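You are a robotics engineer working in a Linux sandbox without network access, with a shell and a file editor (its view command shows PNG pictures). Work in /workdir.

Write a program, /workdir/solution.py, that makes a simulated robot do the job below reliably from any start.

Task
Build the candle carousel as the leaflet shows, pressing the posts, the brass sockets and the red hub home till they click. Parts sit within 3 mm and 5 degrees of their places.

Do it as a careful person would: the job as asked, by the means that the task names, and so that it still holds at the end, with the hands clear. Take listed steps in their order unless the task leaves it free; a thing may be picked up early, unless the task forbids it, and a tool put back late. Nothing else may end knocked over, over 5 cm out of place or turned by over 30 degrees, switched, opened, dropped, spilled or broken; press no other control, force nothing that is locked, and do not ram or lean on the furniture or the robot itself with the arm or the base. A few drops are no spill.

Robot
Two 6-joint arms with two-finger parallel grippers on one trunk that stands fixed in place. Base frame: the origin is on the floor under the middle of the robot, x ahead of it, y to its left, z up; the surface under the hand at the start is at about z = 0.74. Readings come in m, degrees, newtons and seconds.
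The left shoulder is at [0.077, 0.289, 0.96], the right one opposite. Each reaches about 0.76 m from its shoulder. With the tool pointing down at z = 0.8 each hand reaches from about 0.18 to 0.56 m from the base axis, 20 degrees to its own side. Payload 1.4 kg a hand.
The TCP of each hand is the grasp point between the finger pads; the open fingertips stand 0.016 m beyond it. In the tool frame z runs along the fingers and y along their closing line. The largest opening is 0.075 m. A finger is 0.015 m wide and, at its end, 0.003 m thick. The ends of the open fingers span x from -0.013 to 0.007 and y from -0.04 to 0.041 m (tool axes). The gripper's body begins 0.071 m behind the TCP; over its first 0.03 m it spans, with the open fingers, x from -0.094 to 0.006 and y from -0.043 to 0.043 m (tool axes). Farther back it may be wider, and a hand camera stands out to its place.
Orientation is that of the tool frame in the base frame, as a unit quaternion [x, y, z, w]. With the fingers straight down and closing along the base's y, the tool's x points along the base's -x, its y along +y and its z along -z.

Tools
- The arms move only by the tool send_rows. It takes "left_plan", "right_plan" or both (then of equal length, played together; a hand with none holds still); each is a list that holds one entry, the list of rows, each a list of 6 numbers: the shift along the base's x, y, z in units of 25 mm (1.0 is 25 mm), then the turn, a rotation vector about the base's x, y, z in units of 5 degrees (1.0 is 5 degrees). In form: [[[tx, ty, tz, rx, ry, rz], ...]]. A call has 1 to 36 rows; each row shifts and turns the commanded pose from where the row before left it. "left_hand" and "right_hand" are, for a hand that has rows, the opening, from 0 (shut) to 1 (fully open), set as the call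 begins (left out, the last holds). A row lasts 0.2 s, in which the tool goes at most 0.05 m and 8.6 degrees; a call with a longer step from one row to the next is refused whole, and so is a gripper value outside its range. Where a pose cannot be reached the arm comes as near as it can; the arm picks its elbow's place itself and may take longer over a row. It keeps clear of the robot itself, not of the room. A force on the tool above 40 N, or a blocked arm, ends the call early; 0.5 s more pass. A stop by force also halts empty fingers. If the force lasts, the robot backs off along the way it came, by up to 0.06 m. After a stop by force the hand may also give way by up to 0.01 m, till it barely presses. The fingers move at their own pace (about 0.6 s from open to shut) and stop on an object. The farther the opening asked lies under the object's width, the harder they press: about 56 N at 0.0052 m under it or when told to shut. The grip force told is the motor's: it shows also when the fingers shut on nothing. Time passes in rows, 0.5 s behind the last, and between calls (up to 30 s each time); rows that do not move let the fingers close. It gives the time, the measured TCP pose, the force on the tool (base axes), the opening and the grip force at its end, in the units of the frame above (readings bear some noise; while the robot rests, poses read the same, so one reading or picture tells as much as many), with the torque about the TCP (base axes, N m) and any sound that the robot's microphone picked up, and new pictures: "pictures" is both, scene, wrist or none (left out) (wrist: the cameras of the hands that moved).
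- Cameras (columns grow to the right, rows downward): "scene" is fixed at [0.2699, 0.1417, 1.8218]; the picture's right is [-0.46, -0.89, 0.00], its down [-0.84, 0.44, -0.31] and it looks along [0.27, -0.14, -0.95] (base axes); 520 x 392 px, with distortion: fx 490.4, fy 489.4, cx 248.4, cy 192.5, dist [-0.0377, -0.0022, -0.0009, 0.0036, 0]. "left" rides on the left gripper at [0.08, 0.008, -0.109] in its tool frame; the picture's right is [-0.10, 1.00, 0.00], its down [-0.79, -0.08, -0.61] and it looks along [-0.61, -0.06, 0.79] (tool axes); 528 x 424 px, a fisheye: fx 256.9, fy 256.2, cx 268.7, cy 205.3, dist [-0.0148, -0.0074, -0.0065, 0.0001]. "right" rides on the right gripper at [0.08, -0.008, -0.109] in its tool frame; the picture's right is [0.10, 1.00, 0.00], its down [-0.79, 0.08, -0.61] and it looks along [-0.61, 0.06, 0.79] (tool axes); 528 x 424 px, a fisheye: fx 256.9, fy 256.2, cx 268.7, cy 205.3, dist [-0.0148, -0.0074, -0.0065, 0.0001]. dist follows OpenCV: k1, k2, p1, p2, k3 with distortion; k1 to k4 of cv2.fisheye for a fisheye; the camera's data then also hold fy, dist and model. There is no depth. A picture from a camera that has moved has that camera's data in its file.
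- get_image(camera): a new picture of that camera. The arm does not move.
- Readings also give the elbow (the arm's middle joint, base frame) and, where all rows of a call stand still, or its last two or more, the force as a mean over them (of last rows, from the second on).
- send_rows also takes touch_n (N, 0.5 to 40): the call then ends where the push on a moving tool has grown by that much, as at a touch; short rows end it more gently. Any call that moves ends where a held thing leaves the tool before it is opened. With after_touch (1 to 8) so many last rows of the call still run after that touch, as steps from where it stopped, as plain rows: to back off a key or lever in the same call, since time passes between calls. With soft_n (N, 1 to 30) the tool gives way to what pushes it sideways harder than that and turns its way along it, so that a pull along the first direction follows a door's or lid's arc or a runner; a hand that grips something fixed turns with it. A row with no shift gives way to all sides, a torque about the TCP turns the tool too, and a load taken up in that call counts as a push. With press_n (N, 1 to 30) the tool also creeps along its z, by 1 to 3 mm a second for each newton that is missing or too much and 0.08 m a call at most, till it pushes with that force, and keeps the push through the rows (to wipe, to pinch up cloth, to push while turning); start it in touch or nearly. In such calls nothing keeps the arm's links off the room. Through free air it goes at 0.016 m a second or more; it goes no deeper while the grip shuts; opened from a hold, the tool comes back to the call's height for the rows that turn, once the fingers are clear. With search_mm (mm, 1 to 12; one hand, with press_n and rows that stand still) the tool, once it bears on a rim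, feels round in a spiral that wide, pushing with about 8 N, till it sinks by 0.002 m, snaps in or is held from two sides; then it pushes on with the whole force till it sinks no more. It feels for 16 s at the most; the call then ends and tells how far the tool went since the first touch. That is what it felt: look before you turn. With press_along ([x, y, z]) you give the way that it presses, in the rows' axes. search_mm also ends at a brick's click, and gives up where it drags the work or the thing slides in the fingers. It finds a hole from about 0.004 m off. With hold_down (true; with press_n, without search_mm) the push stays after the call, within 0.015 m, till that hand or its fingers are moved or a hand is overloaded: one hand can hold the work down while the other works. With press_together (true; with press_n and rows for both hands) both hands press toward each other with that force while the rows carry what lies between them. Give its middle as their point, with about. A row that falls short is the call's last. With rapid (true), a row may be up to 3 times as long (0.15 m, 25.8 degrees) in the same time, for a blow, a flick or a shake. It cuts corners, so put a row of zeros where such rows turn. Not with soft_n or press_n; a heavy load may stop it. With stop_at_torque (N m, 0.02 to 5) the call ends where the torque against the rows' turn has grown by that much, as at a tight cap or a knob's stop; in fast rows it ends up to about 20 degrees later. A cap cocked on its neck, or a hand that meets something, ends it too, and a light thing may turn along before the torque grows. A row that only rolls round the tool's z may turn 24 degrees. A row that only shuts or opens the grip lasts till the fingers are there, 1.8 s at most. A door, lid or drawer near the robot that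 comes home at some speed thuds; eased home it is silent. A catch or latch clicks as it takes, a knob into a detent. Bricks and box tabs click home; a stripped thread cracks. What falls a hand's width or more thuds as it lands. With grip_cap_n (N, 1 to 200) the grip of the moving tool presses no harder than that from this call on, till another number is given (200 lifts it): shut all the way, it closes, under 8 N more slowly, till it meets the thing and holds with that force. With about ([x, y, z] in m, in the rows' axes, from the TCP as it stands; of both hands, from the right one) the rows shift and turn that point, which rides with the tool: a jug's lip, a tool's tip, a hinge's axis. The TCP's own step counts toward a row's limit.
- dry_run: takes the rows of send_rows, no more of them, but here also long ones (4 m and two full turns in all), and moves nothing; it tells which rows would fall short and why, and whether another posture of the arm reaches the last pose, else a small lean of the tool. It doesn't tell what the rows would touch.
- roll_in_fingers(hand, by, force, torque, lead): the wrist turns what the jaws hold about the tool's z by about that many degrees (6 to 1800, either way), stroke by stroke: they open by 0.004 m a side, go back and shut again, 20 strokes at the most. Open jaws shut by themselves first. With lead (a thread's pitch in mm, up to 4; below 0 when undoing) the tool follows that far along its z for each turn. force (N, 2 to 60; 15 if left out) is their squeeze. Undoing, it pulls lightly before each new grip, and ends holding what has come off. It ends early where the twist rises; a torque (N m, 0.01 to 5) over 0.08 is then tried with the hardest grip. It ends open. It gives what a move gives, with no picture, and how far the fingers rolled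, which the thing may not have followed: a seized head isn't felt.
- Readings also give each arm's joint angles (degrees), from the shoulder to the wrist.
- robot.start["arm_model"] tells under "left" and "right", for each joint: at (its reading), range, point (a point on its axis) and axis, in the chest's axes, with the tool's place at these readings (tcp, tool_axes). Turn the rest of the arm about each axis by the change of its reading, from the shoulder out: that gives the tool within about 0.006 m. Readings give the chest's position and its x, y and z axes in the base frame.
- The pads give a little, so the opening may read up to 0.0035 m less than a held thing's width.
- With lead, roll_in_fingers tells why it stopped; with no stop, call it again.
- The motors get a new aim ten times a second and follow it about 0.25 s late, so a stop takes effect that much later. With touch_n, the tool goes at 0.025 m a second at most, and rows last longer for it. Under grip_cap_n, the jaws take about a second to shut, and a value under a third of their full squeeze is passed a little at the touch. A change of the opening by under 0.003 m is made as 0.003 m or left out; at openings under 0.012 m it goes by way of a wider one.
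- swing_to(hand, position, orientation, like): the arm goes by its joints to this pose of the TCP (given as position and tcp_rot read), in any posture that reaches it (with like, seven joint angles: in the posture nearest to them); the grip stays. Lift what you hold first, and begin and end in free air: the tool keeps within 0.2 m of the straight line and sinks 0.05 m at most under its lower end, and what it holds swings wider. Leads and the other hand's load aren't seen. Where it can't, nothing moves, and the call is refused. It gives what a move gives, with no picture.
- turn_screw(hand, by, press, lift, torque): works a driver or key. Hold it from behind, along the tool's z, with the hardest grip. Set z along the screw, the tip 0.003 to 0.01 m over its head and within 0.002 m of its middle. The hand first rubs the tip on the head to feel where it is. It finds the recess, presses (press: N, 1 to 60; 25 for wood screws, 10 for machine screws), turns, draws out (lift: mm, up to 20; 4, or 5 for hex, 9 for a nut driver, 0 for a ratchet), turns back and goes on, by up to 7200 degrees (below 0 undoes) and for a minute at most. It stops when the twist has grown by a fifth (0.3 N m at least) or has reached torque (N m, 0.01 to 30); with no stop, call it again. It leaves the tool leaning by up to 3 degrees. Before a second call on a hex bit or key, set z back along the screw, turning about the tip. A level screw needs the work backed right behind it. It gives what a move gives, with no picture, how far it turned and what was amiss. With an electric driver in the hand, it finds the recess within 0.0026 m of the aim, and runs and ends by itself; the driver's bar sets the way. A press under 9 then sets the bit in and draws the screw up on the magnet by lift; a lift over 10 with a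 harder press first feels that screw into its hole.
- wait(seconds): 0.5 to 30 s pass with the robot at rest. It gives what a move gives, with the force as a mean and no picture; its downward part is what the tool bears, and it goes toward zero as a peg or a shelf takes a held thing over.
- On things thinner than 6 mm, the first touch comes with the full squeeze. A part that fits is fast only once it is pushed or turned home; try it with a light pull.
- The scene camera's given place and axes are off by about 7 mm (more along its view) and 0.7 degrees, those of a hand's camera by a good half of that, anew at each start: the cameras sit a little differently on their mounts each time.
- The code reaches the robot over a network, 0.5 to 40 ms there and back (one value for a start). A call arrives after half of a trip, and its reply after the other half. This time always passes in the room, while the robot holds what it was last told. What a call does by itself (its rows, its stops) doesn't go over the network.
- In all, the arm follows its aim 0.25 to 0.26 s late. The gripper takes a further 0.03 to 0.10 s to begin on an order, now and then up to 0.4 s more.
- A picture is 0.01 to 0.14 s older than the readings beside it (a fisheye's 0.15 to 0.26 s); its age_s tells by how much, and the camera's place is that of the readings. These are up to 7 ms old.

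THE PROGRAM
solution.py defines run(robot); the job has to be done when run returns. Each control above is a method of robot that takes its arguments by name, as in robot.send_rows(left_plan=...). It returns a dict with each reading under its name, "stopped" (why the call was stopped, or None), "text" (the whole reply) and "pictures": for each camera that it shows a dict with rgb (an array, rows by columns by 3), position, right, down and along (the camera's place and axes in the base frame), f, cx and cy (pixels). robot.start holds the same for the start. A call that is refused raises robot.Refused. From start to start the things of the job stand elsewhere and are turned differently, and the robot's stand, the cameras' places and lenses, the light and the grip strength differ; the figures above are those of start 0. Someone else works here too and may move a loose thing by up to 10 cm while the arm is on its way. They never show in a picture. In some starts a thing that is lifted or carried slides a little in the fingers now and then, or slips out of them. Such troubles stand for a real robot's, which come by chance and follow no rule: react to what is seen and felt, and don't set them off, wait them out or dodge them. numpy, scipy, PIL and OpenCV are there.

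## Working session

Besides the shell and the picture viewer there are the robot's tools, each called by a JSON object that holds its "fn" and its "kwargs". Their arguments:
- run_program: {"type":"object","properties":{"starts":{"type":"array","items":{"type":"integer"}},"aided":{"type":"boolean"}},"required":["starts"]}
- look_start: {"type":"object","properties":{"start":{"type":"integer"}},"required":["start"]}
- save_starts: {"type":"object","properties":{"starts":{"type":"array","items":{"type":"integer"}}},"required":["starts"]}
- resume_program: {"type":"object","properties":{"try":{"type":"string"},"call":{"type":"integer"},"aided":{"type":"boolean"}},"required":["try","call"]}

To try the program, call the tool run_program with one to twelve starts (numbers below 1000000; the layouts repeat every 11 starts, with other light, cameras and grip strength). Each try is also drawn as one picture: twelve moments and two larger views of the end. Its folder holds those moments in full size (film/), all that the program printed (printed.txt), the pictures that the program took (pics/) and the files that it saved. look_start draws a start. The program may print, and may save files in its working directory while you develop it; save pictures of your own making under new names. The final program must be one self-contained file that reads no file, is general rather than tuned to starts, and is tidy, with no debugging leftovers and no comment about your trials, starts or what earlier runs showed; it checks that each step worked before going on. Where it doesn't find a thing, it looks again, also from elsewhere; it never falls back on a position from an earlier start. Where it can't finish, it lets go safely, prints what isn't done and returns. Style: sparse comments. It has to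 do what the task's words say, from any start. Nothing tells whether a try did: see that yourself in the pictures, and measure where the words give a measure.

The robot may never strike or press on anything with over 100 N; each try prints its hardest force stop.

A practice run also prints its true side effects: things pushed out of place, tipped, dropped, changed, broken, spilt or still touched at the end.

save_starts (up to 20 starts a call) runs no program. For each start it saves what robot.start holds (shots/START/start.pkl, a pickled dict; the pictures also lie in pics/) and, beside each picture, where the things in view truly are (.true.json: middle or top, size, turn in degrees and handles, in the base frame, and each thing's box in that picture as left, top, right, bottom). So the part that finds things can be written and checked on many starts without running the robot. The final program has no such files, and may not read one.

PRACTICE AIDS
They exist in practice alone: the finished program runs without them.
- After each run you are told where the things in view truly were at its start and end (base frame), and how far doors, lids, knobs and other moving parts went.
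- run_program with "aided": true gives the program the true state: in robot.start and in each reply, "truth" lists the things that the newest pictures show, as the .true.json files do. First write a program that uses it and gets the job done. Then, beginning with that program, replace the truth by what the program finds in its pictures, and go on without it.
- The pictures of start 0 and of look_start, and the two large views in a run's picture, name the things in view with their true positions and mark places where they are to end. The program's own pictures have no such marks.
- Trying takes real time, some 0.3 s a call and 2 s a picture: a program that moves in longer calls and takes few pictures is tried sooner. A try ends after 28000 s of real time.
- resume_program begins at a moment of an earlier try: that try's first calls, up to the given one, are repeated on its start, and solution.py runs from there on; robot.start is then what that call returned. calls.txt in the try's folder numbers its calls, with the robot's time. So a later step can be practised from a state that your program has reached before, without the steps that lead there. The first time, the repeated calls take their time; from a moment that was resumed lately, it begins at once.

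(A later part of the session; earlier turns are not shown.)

```bash
cd /workdir; cat src/30_world.py src/40_see.py
```

```text
# ---------------------------------------------------------------- what is known

class World:
    """The filter's state: small corrections to nominal poses and joint readings."""

    def __init__(self):
        self.x, self.P = np.zeros(0), np.zeros((0, 0))
        self.bodies = []

    def add(self, sd):
        first = len(self.x)
        self.x = np.r_[self.x, np.zeros(len(sd))]
        self.P = np.pad(self.P, (0, len(sd)))
        k = np.arange(first, len(self.x))
        self.P[k, k] = np.square(sd)
        return k

    def save(self):
        return self.x.copy(), self.P.copy(), [(b, b.parent, b.nominal, b.known) for b in self.bodies]

    def restore(self, saved):
        self.x, self.P = saved[0].copy(), saved[1].copy()
        for body, body.parent, body.nominal, body.known in saved[2]:
            pass


class Body:
    """A rigid thing, posed relative to its parent."""

    def __init__(self, world, kind, solids=(), parent=None, nominal=np.eye(4), sd=None):
        self.world, self.kind, self.solids, self.parent, self.nominal = world, kind, solids, parent, nominal
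        self.k = None if sd is None else world.add(sd)
        self.known = True
        world.bodies.append(self)

    def local(self):
        if self.k is None:
            return self.nominal
        x = self.world.x[self.k]
        return self.nominal @ pose(x[:3], x[3:])

    def pose(self):
        return self.local() if self.parent is None else self.parent.pose() @ self.local()

    def jacobian(self):
        """The twist, about the base origin, for a change of the state."""
        J = np.zeros((6, len(self.world.x))) if self.parent is None else self.parent.jacobian()
        if self.k is not None:
            J[:, self.k] += adjoint(self.pose())
        return J

    def put(self, parent, nominal, sd, about=np.eye(4)):
        """Starts afresh at this pose; `sd` is given in the body's frame `about`."""
        self.parent, self.nominal, self.known = parent, nominal, True
        self.world.x[self.k] = 0
        self.world.P[self.k] = self.world.P[:, self.k] = 0
        self.loosen(sd, about)

    def loosen(self, sd, about=np.eye(4)):
        A = adjoint(about) * sd
        self.world.P[np.ix_(self.k, self.k)] += A @ A.T

    def rides_on(self, other):
        return self is other or self.parent is not None and self.parent.rides_on(other)

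    def group(self):
        return [b for b in self.world.bodies if b.rides_on(self) and b.solids]

    def present(self):
        return self.known and (self.parent is None or self.parent.present())


class Chain:
    """An arm's kinematics; every method also takes a stack of postures."""
    JOINTS = [0, 1, 3, 4, 5, 6]

    def __init__(self, model, chest):
        self.at = np.array(model['at'])[self.JOINTS] * DEG
        self.low, self.high = np.array(model['range'])[self.JOINTS].T * DEG
        self.points = np.array(model['point'])[self.JOINTS] + chest
        self.axes = unit(np.array(model['axis'])[self.JOINTS])
        self.tool = pose(np.array(model['tcp']) + chest, Rotation.from_matrix(np.transpose(model['tool_axes'])).as_rotvec())
        self.twists = np.zeros((6, 4, 4))
        self.twists[:, :3, :3] = np.cross(np.eye(3), self.axes[:, None])
        self.twists[:, :3, 3] = np.cross(self.points, self.axes)

    def forward(self, q):
        """The tool's pose, and a point on and the direction of each joint's axis."""
        angle = (q - self.at)[..., None, None]
        T = np.eye(4) + np.sin(angle) * self.twists + (1 - np.cos(angle)) * (self.twists @ self.twists)
        for j in range(1, 6):
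            T[..., j, :, :] = T[..., j - 1, :, :] @ T[..., j, :, :]
        R = T[..., :3, :3]
        points = (R @ self.points[..., None])[..., 0] + T[..., :3, 3]
        return T[..., 5, :, :] @ self.tool, points, (R @ self.axes[..., None])[..., 0]

    def jacobian(self, q, point=None):
        T, points, axes = self.forward(q)
        point = T[..., None, :3, 3] if point is None else point
        return np.swapaxes(np.concatenate([np.cross(axes, point - points), axes], -1), -1, -2)

    def solve(self, target, q, rounds=25):
        q = np.array(np.broadcast_to(q, target.shape[:-2] + (6,)))
        for _ in range(rounds):
            T, J = self.forward(q)[0], self.jacobian(q)
            error = np.concatenate([target[..., :3, 3] - T[..., :3, 3], turn_between(T, target)], -1)
            if np.abs(error).max() < 1e-6:
                break
            Jt = np.swapaxes(J, -1, -2)
            step = np.linalg.solve(Jt @ J + 1e-5 * np.eye(6), Jt @ error[..., None])[..., 0]
            q = np.clip(q + step / np.maximum(np.abs(step).max(-1, keepdims=True) / 0.4, 1), self.low, self.high)
        return q, np.abs(error).max(-1) < 1e-4

    def weight(self, q):
        """A rough gravity torque at each joint."""
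        T, points, axes = self.forward(q)
        hand = T[..., :3, 3] + T[..., :3, :3] @ [-0.04, 0, -0.1]
        middles = np.concatenate([(points[..., 1:5, :] + points[..., 2:, :]) / 2, hand[..., None, :]], -2)
        carried = np.triu(np.ones((6, 6)))[:, 1:] * [1.4, 1.0, 0.45, 0.35, 0.8]
        moment = carried @ middles - carried.sum(1)[:, None] * points
        return (axes * np.cross(moment, -9.81 * UP)).sum(-1)


class Hand(Body):
    """Where an arm's hand truly is: the joint readings plus offsets, sag and backlash."""
    SAG = np.array([0, 0.05, 0.05, 0.25, 0.5, 0]) * DEG
    LASH = np.array([0.1, 0, 0, 0.02, 0.06, 0.05]) * DEG
    SCATTER = np.array([0.14, 0.07, 0.06, 0.09, 0.13, 0.12]) * DEG
    MEMORY = np.array([0.3, 3, 3, 3, 1.5, 1.5]) * DEG

    def __init__(self, world, side, start):
        self.side = side
        self.chain = Chain(start['arm_model'][side], np.array(start['chest position']))
        self.offsets = world.add(np.array([1.2, 0.8, 0.8, 2, 2, 2]) * DEG)
        self.sags = world.add(np.array([0, 0.04, 0.05, 0.15, 0.3, 0.2]) * DEG)
        self.scatter = world.add(self.SCATTER)
        self.q, self.play = self.joints(start), np.zeros(6)
        self.cached = None, None
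        mount = inverse(self.chain.forward(self.q)[0]) @ camera_pose(start['pictures'][side])
        super().__init__(world, 'hand', hand_solids(mount[:3, 3]))
        self.camera = Body(world, 'camera', (), self, mount, spread(3, 3, 0.4, 0.4))
        self.fingers = [Body(world, 'finger', finger_solids(s), self) for s in (-1, 1)]
        self.read(start)

    def joints(self, reply):
        """The joint readings, refined by the finer reading of the tool's position."""
        q = np.array(reply[self.side + '_joint angles'])[Chain.JOINTS] * DEG
        J = self.chain.jacobian(q)[:3]
        error = np.array(reply[self.side + '_position']) - self.chain.forward(q)[0][:3, 3]
        return q + J.T @ np.linalg.solve(J @ J.T + 0.004 * np.eye(3), error)

    def read(self, reply):
        q = self.joints(reply)
        change = q - self.q
        self.q, self.play = q, np.clip(self.play + change, -self.LASH, self.LASH)
        keep = np.exp(-(np.abs(change) + 0.05 * np.abs(change).max()) / self.MEMORY)
        world, k = self.world, self.scatter
        world.x[k] *= keep
        world.P[k] *= keep[:, None]
        world.P[:, k] *= keep
        world.P[k, k] += (1 - keep ** 2) * self.SCATTER ** 2
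        self.width = reply[self.side + '_width']
        for finger, s in zip(self.fingers, (-1, 1)):
            finger.nominal = pose((0, s * self.width / 2, 0))

    def error(self, q):
        """True minus read joint angles in posture q, apart from backlash and scatter."""
        x = self.world.x
        return x[self.offsets] + (self.SAG + x[self.sags]) * self.chain.weight(q)

    def true_joints(self):
        return self.q + self.error(self.q) + self.world.x[self.scatter] - self.play

    def local(self):
        key = self.q.tobytes() + self.world.x[self.offsets[0]:self.scatter[-1] + 1].tobytes()
        if key != self.cached[0]:
            q = self.true_joints()
            self.cached = key, (self.chain.forward(q)[0], self.chain.jacobian(q, np.zeros(3)), self.chain.weight(self.q))
        return self.cached[1][0]

    def jacobian(self):
        self.local()
        _, twists, weight = self.cached[1]
        J = np.zeros((6, len(self.world.x)))
        J[:, self.offsets] = J[:, self.scatter] = twists
        J[:, self.sags] = twists * weight
        return J

    def links(self, q):
        """Balls around the arm from the wrist up to the shoulder."""
        p = self.chain.forward(q)[1]
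        balls = [(p[..., 4, :], 0.038), ((p[..., 4, :] + p[..., 3, :]) / 2, 0.04)]
        balls += [(p[..., j, :] + (p[..., j - 1, :] - p[..., j, :]) * t, 0.05) for j in (3, 2) for t in np.arange(5) / 5]
        return np.stack([b for b, _ in balls], -2), np.array([r for _, r in balls])


def camera_pose(picture):
    axes = np.c_[picture['right'], picture['down'], picture['along']]
    return pose(picture['position'], Rotation.from_matrix(axes).as_rotvec())


# ---------------------------------------------------------------- seeing

def lookup(image, uv):
    flat = np.ascontiguousarray(uv.reshape(-1, uv.shape[-2], 2), np.float32)
    found = cv2.remap(image, flat, None, cv2.INTER_LINEAR, borderMode=cv2.BORDER_REPLICATE)
    return found.reshape(uv.shape[:-1] + image.shape[2:])


class Shot:
    """A picture, its colour maps, and the matching of known shapes against it."""

    def __init__(self, camera, picture):
        self.camera, self.world, self.lens = camera, camera.world, picture
        self.height, self.width = picture['rgb'].shape[:2]
        rgb = cv2.GaussianBlur(picture['rgb'].astype(np.float32), (0, 0), 0.6)
        if not hasattr(camera, 'balance'):
            camera.balance = self.white_balance(rgb)
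        rgb *= camera.balance
        logs = np.log(rgb + 15)
        grey = rgb.mean(2)
        bleached = 1 + 1.5 * ramp(grey, 170, 235)
        a, b = (logs[..., 0] - logs[..., 1]) * bleached, (logs[..., 1] - logs[..., 2]) * bleached
        closed = cv2.morphologyEx(rgb[..., 0], cv2.MORPH_CLOSE, np.ones((25, 25), np.uint8))
        self.maps = {
            'wood': ramp(a + b, 0.06, 0.25) * ramp(b - 0.45 * a, -0.06, 0.03) * ramp(a, -0.08, -0.01) * ramp(grey, 15, 40),
            'brass': ramp(a + b, 0.35, 0.8) * ramp(b - 0.6 * a, -0.05, 0.1),
            'red': ramp(a - 1.6 * np.maximum(b, 0), 0.04, 0.22),
            'green': ramp(-a, 0.1, 0.25) * ramp(b, -0.05, 0.05),
            'white': ramp(rgb.min(2), 90, 150) * ramp(np.abs(a + b) / bleached, 0.35, 0.2),
            'hole': ramp(1 - rgb[..., 0] / (closed + 1), 0.12, 0.5),
        }
        for name in ('wood', 'brass'):
            self.maps[name] = np.maximum(self.maps[name], 0.7 * ramp(picture['rgb'].min(2).astype(np.float32), 215, 240))
        self.dark = ramp(rgb.max(2), 45, 20)
        self.tones = np.dstack([grey, 1.2 * (rgb[..., 0] - rgb[..., 1]), 1.2 * (rgb[..., 1] - rgb[..., 2])])

    def white_balance(self, rgb):
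        """Gains that give the bare table top its usual bluish grey."""
        x, y = np.meshgrid(np.linspace(0.25, 0.6, 40), np.linspace(-0.5, 0.35, 80))
        uv, seen = self.project(np.c_[x.ravel(), y.ravel(), np.full(x.size, TABLE)])
        colours = lookup(rgb, uv)[seen]
        colours = colours[(np.ptp(colours, axis=1) < 0.4 * colours.max(1)) & (abs(colours.mean(1) - 100) < 45)]
        if len(colours) < 100:
            return np.ones(3, np.float32)
        gains = np.array([0.93, 1, 1.08]) / np.median(colours / colours[:, 1:2], axis=0)
        return np.clip(gains ** 0.8, 0.85, 1.18).astype(np.float32)

    def project(self, points, T=None):
        """Pixels of base-frame points, and which of them fall within the picture."""
        return project(self.lens, apply(inverse(self.camera.pose() if T is None else T), points))

    def outline(self, bodies, spacing=3.0):
        """Samples along the visible outlines: where each lies and how it moves with the state."""
        T = self.camera.pose()
        eye, rows = T[:3, 3], []
        for index, body in enumerate(bodies):
            B = body.pose()
            local_eye = apply(inverse(B), eye)
            for solid in body.solids:
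                k = solid.outline(local_eye)
                if solid.colour is None or not k.any():
                    continue
                a, b, out = apply(B, solid.a[k]), apply(B, solid.b[k]), (solid.n0[k] + solid.n1[k]) @ B[:3, :3].T
                lengths = norm(unit(a - eye) - unit(b - eye), axis=1) * self.lens['f']
                ends = np.cumsum(lengths)
                step = np.clip(ends[-1] / 120, spacing * (0.6 if solid.colour == 'hole' else 1), 3 * spacing)
                at = np.arange(step / 2, ends[-1], step)
                e = np.searchsorted(ends, at)
                points = b[e] + (a[e] - b[e]) * ((ends[e] - at) / lengths[e])[:, None]
                across = unit(np.cross(b[e] - a[e], points - eye))
                across *= np.sign((across * out[e]).sum(1))[:, None]
                rows.append((points, across, unit(b[e] - a[e]), np.full(len(at), index), np.full(len(at), solid.colour)))
        if not rows:
            return None
        points, across, along, owner, colour = (np.concatenate(r) for r in zip(*rows))
        uv, seen = self.project(points, T)
        hidden, behind = trace(self.world, self.camera, eye, points + across * 0.7 * MM)
        k = seen & ~hidden
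        if k.sum() < 6:
            return None
        points, across, along, owner, colour, uv = points[k], across[k], along[k], owner[k], colour[k], uv[k]
        rate = np.stack([self.project(points + d, T)[0] - uv for d in np.eye(3) * 1e-5], -1) / 1e-5
        tangent = unit((rate @ along[..., None])[..., 0])
        normal = tangent[:, ::-1] * [1, -1]
        normal *= np.sign((normal * (rate @ across[..., None])[..., 0]).sum(1))[:, None]
        per_twist = np.concatenate([rate, np.cross(points[:, None], rate)], -1)
        camera = self.camera.jacobian()
        J = np.zeros((len(uv), 2, len(self.world.x)))
        for index, body in enumerate(bodies):
            J[owner == index] = per_twist[owner == index] @ (body.jacobian() - camera)
        return dict(points=points, uv=uv, normal=normal, J=J, owner=owner, colour=colour, plain=behind[k] == colour)

    def colour_at(self, colour, uv):
        """For each sample (the last axis but one of uv), how well its own colour shows there."""
        found = np.zeros(uv.shape[:-1], np.float32)
        for name in np.unique(colour):
            found[..., colour == name] = lookup(self.maps[name], uv[..., colour == name, :])
        return found

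    def search(self, o, L):
        """Tries many states that the filter deems possible; gives the one whose outlines fit the colours best."""
        k = np.flatnonzero(~o['plain'])
        k = k[::len(k) // 250 + 1]
        if len(k) < 6:
            return np.zeros(L.shape[1])
        moves = (o['J'][k] @ L).reshape(2 * len(k), -1)
        squares, V = np.linalg.eigh(moves.T @ moves / len(k))
        n = min(int((squares > 0.6).sum()), 9)
        if n == 0:
            return np.zeros(L.shape[1])
        V, reach = V[:, -n:].T, np.sqrt(squares[-1])
        moves = V @ moves.T
        uv, normal, colour = o['uv'][k], o['normal'][k], o['colour'][k]
        mean, shape = np.zeros(n), np.eye(n) * 1.4
        for count, gap in ((1500, 0.5), (500, 0.3), (400, 0.15), (300, 0.1), (300, 0.0)):
            y = mean + RANDOM.standard_normal((count, n)) @ shape.T * RANDOM.uniform(0.3, 1.2, (count, 1))
            at = uv + (y @ moves).reshape(count, -1, 2)
            gap = np.clip(gap * reach, 1.2, 6)
            inside = self.colour_at(colour, at - normal * min(gap, 2.5))
            outside = self.colour_at(colour, at + normal * gap)
            score = (inside * (1.2 - outside)).mean(1) * 40 - 0.5 * (y ** 2).sum(1)
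            best = y[np.argsort(-score)[:20]]
            mean = best[:5].mean(0)
            shape = np.linalg.cholesky((best - mean).T @ (best - mean) / 12 + 0.1 * shape @ shape.T)
        return best[0] @ V

    def edges(self, o):
        """Candidate edges along each sample's normal: their offsets in pixels and their merits."""
        s = np.arange(-8, 8.1, 0.5)
        line = o['uv'] + o['normal'] * s[:, None, None]
        tangent = o['normal'][:, ::-1] * [0.7, -0.7]
        tones = (lookup(self.tones, line + tangent) + lookup(self.tones, line - tangent)) / 2
        own = self.colour_at(o['colour'], line)
        step = norm(tones[2:] - tones[:-2], axis=2)
        low, middle, high = step[3:-5], step[4:-4], step[5:-3]
        offsets = s[5:-5, None] + 0.25 * (high - low) / np.maximum(2 * middle - low - high, 1e-6)
        inside, outside = np.maximum(own[1:-9], own[2:-8]), np.minimum(own[9:-1], own[10:])
        inside = np.maximum(inside, 0.5 * lookup(self.dark, line[1:-9]))
        strength = ramp(middle / (tones[5:-5, :, 0] + 40), 0.015, 0.12)
        merit = strength * (0.1 + 0.9 * inside) * np.where(o['plain'], 0.4, 1 - 0.75 * outside)
        darker = tones[3:-7, :, 0] < tones[7:-3, :, 0]
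        merit *= (middle >= low) & (middle > high) & (darker | (o['colour'] != 'hole'))
        return np.where(merit > 0, offsets, 0), merit

    def match(self, bodies):
        """Fits the bodies' outlines and updates the filter. Gives (share found, samples) for each body."""
        world = self.world
        prior = world.x.copy()
        values, vectors = np.linalg.eigh(world.P)
        L = vectors[:, values > 1e-14] * np.sqrt(values[values > 1e-14])
        o = self.outline(bodies)
        if o is None:
            return [(0.0, 0)] * len(bodies)
        y = self.search(o, L)
        for widths in ((2.0, 1.5, 1.2), (1.2, 0.9, 0.8, 0.8)):
            world.x = prior + L @ y
            o = self.outline(bodies)
            if o is None:
                world.x = prior
                return [(0.0, 0)] * len(bodies)
            offsets, merit = self.edges(o)
            H = (o['normal'][:, None] @ o['J'])[:, 0] @ L
            # Blur and shading swell and shift each outline by a fraction of a pixel.
            swell = 0.4 * (o['colour'][:, None] == np.unique(o['colour']))
            owners = o['owner'][:, None] == np.arange(len(bodies))
            H = np.hstack([H, swell, 0.2 * owners * o['normal'][:, :1], 0.2 * owners * o['normal'][:, 1:]])
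            z = start = np.r_[y, np.zeros(H.shape[1] - len(y))]
            for width in widths:
                near = merit * np.exp(-0.5 * ((offsets - H @ (z - start)) / width) ** 2)
                weight = near.sum(0) / (near.sum(0) + 0.08)
                seen = (near * offsets).sum(0) / (near.sum(0) + 1e-12)
                A = np.eye(len(z)) + H.T @ (H * weight[:, None])
                z = np.linalg.solve(A, H.T @ (weight * (seen + H @ start)))
            y = z[:L.shape[1]]
        world.x = prior + L @ y
        world.P = L @ np.linalg.inv(A)[:len(y), :len(y)] @ L.T
        self.surprise = norm(y)
        inner = o['uv'] - o['normal'] * np.array([1.5, 3])[:, None, None]
        good = weight * (0.3 + 0.7 * ramp(self.colour_at(o['colour'], inner).max(0), 0.1, 0.5))
        shaded = lookup(self.dark, inner).min(0) * (o['colour'] != 'hole')
        counts = (np.where(o['plain'], 0.3, 1) * (1 - 0.9 * shaded))[:, None] * owners
        self.last = o, weight, seen, H @ (z - start)
        return list(zip(good @ counts / (counts.sum(0) + 1e-9), counts.sum(0)))

    def candidates(self, body, resting, region, yaws):
        """Likely poses of a body that rests on a level face, by the footprints of its colours."""
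        cell, half = 3 * MM, 60
        x, y = np.meshgrid(np.arange(region[0] - 0.16, region[1] + 0.16, cell),
                           np.arange(region[2] - 0.16, region[3] + 0.16, cell))
        layers = {}
        for part in body.group():
            T = resting @ inverse(body.pose()) @ part.pose()
            for solid in part.solids:
                if solid.colour not in (None, 'hole'):
                    corners = apply(T, np.vstack([solid.a, solid.b]))
                    hull = cv2.convexHull((corners[:, :2] / cell * 16).astype(np.int32))
                    footprint, heights = layers.setdefault(solid.colour, (np.zeros((2 * half + 1,) * 2, np.uint8), []))
                    cv2.fillConvexPoly(footprint, hull + 16 * half, 1, shift=4)
                    heights.append((corners[:, 2].mean(), cv2.contourArea(hull) + 1))
        scores, total = np.zeros((len(yaws),) + x.shape, np.float32), 0
        for colour, (footprint, heights) in layers.items():
            points = np.c_[x.ravel(), y.ravel(), np.full(x.size, np.average(*np.array(heights).T[:1], weights=np.array(heights)[:, 1]))]
            uv, seen = self.project(points)
            seen &= ~trace(self.world, self.camera, self.camera.pose()[:3, 3], points, robot_only=True)[0]
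            shown = (lookup(self.maps[colour], uv.reshape(x.shape + (2,))) - 0.4) * seen.reshape(x.shape)
            away = cv2.distanceTransform(1 - footprint, cv2.DIST_L2, 3)
            ring = (away > 2) & (away < 7)
            kernel = (footprint / footprint.sum() - ring / ring.sum()).astype(np.float32)
            share = footprint.sum() ** 0.3
            total += share
            for i, yaw in enumerate(yaws):
                turned = cv2.warpAffine(kernel, cv2.getRotationMatrix2D((half, half), -yaw, 1), kernel.shape)
                scores[i] += share * cv2.filter2D(shown.astype(np.float32), -1, turned, borderType=cv2.BORDER_CONSTANT)
        best = scores.max(0) / total * ((x > region[0]) & (x < region[1]) & (y > region[2]) & (y < region[3]))
        found = []
        for _ in range(3):
            at = np.unravel_index(best.argmax(), best.shape)
            found.append((best[at], pose((x[at], y[at], 0), UP * yaws[scores[:, at[0], at[1]].argmax()] * DEG) @ resting))
            best[np.hypot(x - x[at], y - y[at]) < 0.025] = 0
        return found

    def best_turn(self, body, period):
        """The turn about a body's axis that best explains its holes and riders; also its score, and that of no turn."""
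        spots = np.array([(0, 0, 0), (2, 0, 0), (-2, 0, 0), (0, 2, 0), (0, -2, 0)]) * MM
        to_body, marks, colours = inverse(body.pose()), [], []
        riders = [b for b in body.group() if b.parent is body and b.known]
        for part, solid in [(body, s) for s in body.solids if s.colour == 'hole'] + [(b, b.solids[1]) for b in riders if b.kind in ('tree', 'vane')]:
            middle = apply(to_body @ part.pose(), solid.middle)
            if part is not body or all(norm(b.local()[:2, 3] - middle[:2]) > 5 * MM for b in riders):
                marks += list(middle + spots)
                colours += [solid.colour] * len(spots)
        turns = np.arange(-period // 2, period // 2)
        points = np.concatenate([apply(body.pose() @ place(yaw=t), np.array(marks)) for t in turns])
        uv, seen = self.project(points)
        seen &= ~trace(self.world, self.camera, self.camera.pose()[:3, 3], points, robot_only=True)[0]
        shown = self.colour_at(np.array(colours), uv.reshape(len(turns), -1, 2))
        scores = np.where(seen.reshape(shown.shape), shown, 0.15).mean(1)
        best = (scores - 0.0004 * np.abs(turns)).argmax()
        return turns[best], scores[best], scores[len(turns) // 2]


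def project(lens, points):
    x, y, z = np.moveaxis(points, -1, 0)
    k = lens['dist']
    if lens['model'] == 'fisheye':
        radius = np.hypot(x, y) + 1e-12
        angle = np.arctan2(radius, z)
        t = np.minimum(angle, 1.3) ** 2
        scale = angle * (1 + t * (k[0] + t * (k[1] + t * (k[2] + t * k[3])))) / radius
        u, v, seen = x * scale, y * scale, angle < 1.02
    else:
        x, y = x / np.maximum(z, 0.01), y / np.maximum(z, 0.01)
        t = np.minimum(x * x + y * y, 1)
        scale = 1 + t * (k[0] + t * (k[1] + t * k[4]))
        u, v = x * scale + 2 * k[2] * x * y + k[3] * (t + 2 * x * x), y * scale + k[2] * (t + 2 * y * y) + 2 * k[3] * x * y
        seen = z > 0
    u, v = u * lens['f'] + lens['cx'], v * lens['fy'] + lens['cy']
    height, width = lens['rgb'].shape[:2]
    return np.stack([u, v], -1), seen & (u > 4) & (v > 4) & (u < width - 5) & (v < height - 5)


def trace(world, camera, eye, points, robot_only=False):
    """Which points are hidden from the eye, and the colour that lies behind each."""
    distances = norm(points - eye, axis=1)
    rays = (points - eye) / distances[:, None]
    first, behind = np.full(len(points), np.inf), np.full(len(points), '', 'U8')
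    for body in world.bodies:
        robot = body.kind in ('hand', 'finger')
        if not body.solids or not body.present() or robot_only and not robot:
            continue
        T = body.pose()
        local_eye, local_rays = (eye - T[:3, 3]) @ T[:3, :3], rays @ T[:3, :3]
        for solid in body.solids[:2] if body is camera.parent else body.solids:
            to_middle = solid.middle - local_eye
            k = np.flatnonzero(np.maximum(local_rays @ to_middle, 0) ** 2 > to_middle @ to_middle - (solid.size + 3 * MM) ** 2 - 1e-9)
            if solid.hides and len(k):
                depth = solid.hit(local_eye, local_rays[k], 1.5 * MM if robot else 0)
                nearer = depth < first[k]
                first[k[nearer]], behind[k[nearer]] = depth[nearer], solid.colour or ''
        if body.kind == 'hand' and body is not camera.parent:
            middles, radii = body.links(body.true_joints())
            along = rays @ (middles - eye).T
            inside = (along > 0) & (norm(middles - eye, axis=1) ** 2 - along ** 2 < radii ** 2)
            first = np.minimum(first, np.where(inside, along, np.inf).min(1))
    return first < distances - 2.5 * MM, behind
```

```bash
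cd /workdir; cat src/50_arm.py
```

```text
# ---------------------------------------------------------------- moving

class Trouble(Exception):
    """A step went otherwise than planned."""


class NoWay(Trouble):
    """No free path was found; nothing has moved."""


DOWN = pose(turn=(0, np.pi, 0))
EASY = np.array([0, 30, 80, 40, 90, 0]) * DEG
FULL_WIDTH = 0.075


def tool_turn(yaw, pitch):
    """Fingers down, then leant forward by `pitch` toward the heading `yaw`; both may be arrays."""
    T = np.tile(np.eye(4), np.shape(yaw) + (1, 1))
    T[..., :3, :3] = Rotation.from_euler('ZY', np.stack([yaw, -np.asarray(pitch)], -1)).as_matrix()
    return T @ DOWN


class Arm(Hand):
    """Moves a hand in spite of its joints' friction and softness."""
    STIFFNESS = np.array([80, 80, 80, 10, 10, 10])

    def __init__(self, world, side, robot):
        super().__init__(world, side, robot.start)
        self.robot, self.other, self.reply = robot, None, robot.start
        self.friction = np.array([0.3, 1.6, 1.0, 1.3, 1.0, 0.95]) * DEG
        self.breakaway = np.zeros((2, 6))
        self.command, self.doubt = self.q.copy(), np.ones(6)
        self.clicked = False

    def send(self, commands, **options):
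        """Plays joint commands as rows, one row to each if it is near enough."""
        rows, T = [], self.chain.forward(self.command)[0]
        commands = np.clip(commands, self.chain.low + 0.5 * DEG, self.chain.high - 0.5 * DEG)
        for goal in self.chain.forward(commands)[0]:
            row = np.r_[(goal[:3, 3] - T[:3, 3]) / 0.025, turn_between(T, goal) / (5 * DEG)]
            n = int(max(norm(row[:3]) / 1.95, norm(row[3:]) / 1.68)) + 1
            rows += [(row / n).tolist()] * n
            T = goal
        for first in range(0, len(rows), 36):
            self.reply = self.robot.send_rows(**{self.side + '_plan': [rows[first:first + 36]]}, **options)
            self.read(self.reply)
            self.other.read(self.reply)
            self.clicked |= any(sound in str(self.reply.get('heard')) for sound in ('snap', 'click'))
            if self.reply['stopped'] or 'out of reach' in self.reply['text']:
                self.command, self.doubt = self.q.copy(), np.ones(6)
                raise Trouble(f"the {self.side} arm stopped: {self.reply['stopped'] or 'out of reach'}")
        self.command = commands[-1]

    def follow(self, path, free=True):
        """Runs through true postures, a row to each, leading every joint by its friction."""
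        path = np.vstack([self.true_joints(), path])
        steps = np.diff(path, axis=0)
        way = np.sign(steps) * (np.abs(steps).sum(0) > 0.15 * DEG)
        readings = path[1:] - self.error(path[1:]) - self.world.x[self.scatter]
        commands = readings + way * (self.friction + self.LASH)
        self.send(np.vstack([commands, commands[-1]]))
        if free:
            # Joints that slid to rest tell where the command really stands, and how great their friction is.
            slid = np.abs(steps[-4:].sum(0)) > 0.8 * DEG
            over = (self.q - (self.command - way[-1] * self.friction)) * slid
            self.command = self.command + over * self.doubt / (self.doubt + 0.08)
            self.friction -= 0.12 * np.clip(over * way[-1], -0.5 * DEG, 0.5 * DEG) * (self.doubt < 0.2)
            self.doubt = np.where(slid, self.doubt * 0.08 / (self.doubt + 0.08), self.doubt) + 0.015

    def swing(self, q, speed=0.15):
        """A straight move in joint space."""
        start = self.true_joints()
        T = self.chain.forward(np.linspace(start, q, 9))[0]
        length = norm(np.diff(T[:, :3, 3], axis=0), axis=1).sum() + 0.25 * norm(turn_between(T[:-1], T[1:]), axis=1).sum()
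        self.follow(start + (q - start) * eased(length / speed)[:, None])

    def line(self, goal, speed=0.06, free=True):
        """A straight move of the tool."""
        T = self.pose()
        shift, turn = goal[:3, 3] - T[:3, 3], turn_between(T, goal)
        self.glide(np.array([shifted(pose(turn=turn * t) @ shifted(T, -T[:3, 3]), T[:3, 3] + shift * t)
                             for t in eased((norm(shift) + 0.15 * norm(turn)) / speed)]), free)

    def glide(self, poses, free=True):
        path, reached = self.chain.solve(poses, self.true_joints())
        if not reached.all():
            raise Trouble(f'the {self.side} arm cannot reach that far')
        self.follow(path, free)

    def nudge(self, change, learn=True):
        """Moves the joints by fractions of a degree, with a short pulse past their friction."""
        way, before = np.sign(change), self.q
        size = np.abs(change + (way * self.LASH - self.play)) * (way != 0)
        size = np.minimum(size, 0.6 * DEG)
        which = ((way > 0).astype(int), np.arange(6))
        push = self.friction + self.breakaway[which] + np.sqrt(5 * DEG * size)
        self.send(np.array([before + way * push, before + way * size, before + way * size]))
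        if learn:
            moved = np.maximum((self.q - before) * way, 0)
            lack = np.sqrt(5 * DEG * size) - np.sqrt(5 * DEG * moved)
            self.breakaway[which] = np.clip(self.breakaway[which] + 0.35 * lack * (way != 0), -0.9 * DEG, 0.9 * DEG)

    def miss(self, goal, point):
        """The shift of a point of the tool, and the turn, that remain to the goal."""
        T = self.pose()
        return np.r_[apply(goal, point) - apply(T, point), turn_between(T, goal)]

    def correction(self, miss, point, weights):
        """The joint change that best makes up a miss; joints that would add little stay still."""
        J = self.chain.jacobian(self.true_joints(), apply(self.pose(), point)) * weights[:, None]
        used = np.arange(6) > 0  # the shoulder's swivel has too much play for fine moves
        for _ in range(5):
            A = J * used
            change = np.linalg.solve(A.T @ A + 0.05 ** 2 * np.eye(6), A.T @ (miss * weights))
            effect = np.where(used, np.abs(change) * norm(J, axis=0), 1)
            if effect.min() > 0.22 * MM:
                break
            used[effect.argmin()] = False
        return change * used

    def settle(self, goal, point=np.zeros(3), within=0.5 * MM, lever=0.05, tries=12):
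        """Brings a point of the tool onto its goal; a turn counts as the shift it makes at `lever`."""
        weights = np.array([1, 1, 0.6, lever, lever, lever])
        for _ in range(tries):
            miss = self.miss(goal, point)
            change = self.correction(miss, point, weights)
            if norm(miss * weights) < within or not change.any():
                break
            if np.abs(change).max() > 1.2 * DEG or norm(miss[3:]) > 2.5 * DEG:
                self.line(goal, 0.04)
            else:
                self.nudge(0.8 * change)

    def push(self, point, force):
        """One stroke: bears straight down at a point of the tool and eases off again. True if something clicked."""
        J = self.chain.jacobian(self.true_joints(), apply(self.pose(), point))
        give = -force * J[2] * (1 / self.STIFFNESS + self.SAG)
        rows = int(np.clip(norm(J[:3] @ give) / 0.012, 3, 21))
        share = np.r_[np.linspace(0, 1, rows + 1)[1:], 1, 1, np.linspace(1, 0, rows // 2 + 2)[1:]]
        self.clicked = False
        self.send(self.q + give * share[:, None])
        note('push', force, self.pose()[:3, 3] * 1000, self.clicked)
        return self.clicked

    def set_width(self, width):
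        self.send(self.q[None])
        self.send(self.command[None], **{self.side + '_hand': float(np.clip(width / FULL_WIDTH, 0, 1))})

    def posture(self, targets):
        """Postures for tool poses, and how much room each leaves to the joints' limits."""
        bearing = np.arctan2(*(targets[..., :2, 3] - self.chain.points[0, :2]).T[::-1])
        q, reached = self.chain.solve(targets, EASY - np.eye(6)[0] * np.asarray(bearing)[..., None])
        low = np.maximum(self.chain.low, np.array([-90, -90, 18, -90, 15, -180]) * DEG)
        high = np.minimum(self.chain.high, np.array([90, 180, 160, 90, 165, 180]) * DEG)
        return q, np.where(reached, np.minimum(q - low, high - q).min(-1), -1)

    def clearance(self, q, width=None, ignore=(), carry=None, cap=0.03):
        """The least gap, up to `cap`, between the arm with its load and all else, for a stack of postures."""
        T = self.chain.forward(q)[0]
        width = self.width if width is None else width
        carried = [(self, np.eye(4))] + [(f, pose((0, s * width / 2, 0))) for f, s in zip(self.fingers, (-1, 1))]
        carried += [(b, b.local()) for b in self.world.bodies
                    if b.parent is self and b.kind in KINDS and b.known and b not in ignore] + (carry or [])
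        things = [(s, b.pose()) for b in self.world.bodies if b.present() and not b.rides_on(self) and b not in ignore
                  for s in b.solids if s.hides]
        middles, sizes = np.array([apply(B, s.middle) for s, B in things]), np.array([s.size for s, _ in things])
        other_balls, other_radii = self.other.links(self.other.true_joints())
        balls, radii = self.links(q)
        gap = np.minimum(cap, (norm(balls[:, :, None] - other_balls, axis=-1) - radii[:, None] - other_radii).min((1, 2)))
        gap = np.minimum(gap, (balls[..., 2] - radii).min(1) - TABLE)
        near = norm(balls[:, :, None] - middles, axis=-1).min((0, 1)) < sizes + 0.05 + cap
        for solid, B in [t for t, n in zip(things, near) if n]:
            gap = np.minimum(gap, (solid.distance(apply(inverse(B), balls)) - radii).min(1))
        for body, local in carried:
            for solid in body.solids:
                if not solid.hides:
                    continue
                S = T @ local
                middle, points = apply(S, solid.middle[None]), apply(S, solid.balls[:, :3])
                gap = np.minimum(gap, points[..., 2].min(1) - TABLE + (4 * MM if body.kind == 'finger' else 0))
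                gap = np.minimum(gap, (solid.distance(apply(inverse(S), other_balls)) - other_radii).min(1))
                near = norm(middle - middles, axis=-1) - sizes - solid.size < gap[:, None]
                for j in np.flatnonzero(near.any(0)):
                    k, (other, B) = np.flatnonzero(near[:, j]), things[j]
                    k = k[other.distance(apply(inverse(B), middle[k, 0])) - solid.size < gap[k]]
                    if len(k):
                        there = other.distance(apply(inverse(B), points[k])) - solid.balls[:, 3]
                        back = solid.distance(apply(inverse(S[k]) @ B, other.balls[:, :3])) - other.balls[:, 3]
                        gap[k] = np.minimum(gap[k], np.minimum(there.min(1), back.min(1)))
        return gap

    def waypoints(self, ends, count):
        """Roomy postures above and behind the two ends of a way."""
        T = self.chain.forward(ends)[0][np.arange(count) % 2]
        back = unit((T[:, :3, 3] - self.chain.points[0]) * [1, 1, 0] + 0.6 * T[:, :3, 2] * [1, 1, 0])
        size = RANDOM.uniform(0.1, 1, (count, 1)) ** 0.5
        shift = RANDOM.uniform(0, 0.26, (count, 1)) * UP - RANDOM.uniform(0, 0.24, (count, 1)) * back
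        q = self.chain.solve(shifted(T, size * (shift + RANDOM.normal(0, 0.025, (count, 3)))), ends[np.arange(count) % 2], 8)[0]
        q += (ends.mean(0) - q) * np.clip(RANDOM.normal(0, 0.5, (count, 1)), 0, 1) * [1, 0, 0, 0, 1, 1] * size
        q = np.clip(q, self.chain.low + 4 * DEG, self.chain.high - 4 * DEG)
        return q[(self.clearance(q) > 0.027) & (self.chain.forward(q)[0][:, 0, 3] > 0.2)]

    def travel(self, goal):
        """Goes to a posture by the shortest roomy way."""
        nodes = np.array([self.true_joints(), goal])
        tight, ends, lacks = self.clearance(nodes), self.chain.forward(nodes)[0][:, :3, 3], {}

        def lack(i, j):
            if (i, j) not in lacks:
                q = np.linspace(nodes[i], nodes[j], int(np.abs(nodes[j] - nodes[i]).max() / (1.5 * DEG)) + 4)
                away = norm(self.chain.forward(q)[0][:, None, :3, 3] - ends, axis=-1)
                wanted = np.minimum((tight + 0.15 * away).min(1) - 3 * MM, 0.026)
                lacks[i, j] = ((wanted - self.clearance(q)) / np.maximum(wanted, 2 * MM)).max()
            return lacks[i, j]

        for count, allowed in ((0, 0), (24, 0), (24, 0.15), (30, 0.3), (40, 0.5), (60, 0.7)):
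            if count:
                nodes = np.vstack([nodes, self.waypoints(nodes[:2], count)])
            cost = 0.25 + norm((nodes[:, None] - nodes) * [1, 1, 0.8, 0.5, 0.4, 0.2], axis=-1)
            for i, j in [edge for edge, value in lacks.items() if value > allowed]:
                cost[i, j] = cost[j, i] = 0
            for _ in range(60):
                previous, route = dijkstra(cost, indices=0, return_predecessors=True)[1], [1]
                while previous[route[0]] >= 0:
                    route.insert(0, previous[route[0]])
                if route[0] != 0:
                    break
                blocked = next(((i, j) for i, j in zip(route, route[1:]) if lack(*sorted((i, j))) > allowed), None)
                if blocked is None:
                    note('route', len(route), allowed, len(lacks))
                    for i in route[1:]:
                        self.swing(nodes[i])
                    return
                cost[blocked] = cost[blocked[::-1]] = 0
                for i in set(blocked) - {0, 1}:
                    cost[i] += 0.12 * (cost[i] > 0)
        raise NoWay(f'the {self.side} arm finds no free way')


def eased(seconds):
    t = np.linspace(0, 1, max(int(np.ceil(seconds / 0.2 * 1.25)), 2) + 1)[1:]
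    return 0.5 * t + 0.5 * t * t * (3 - 2 * t)
```

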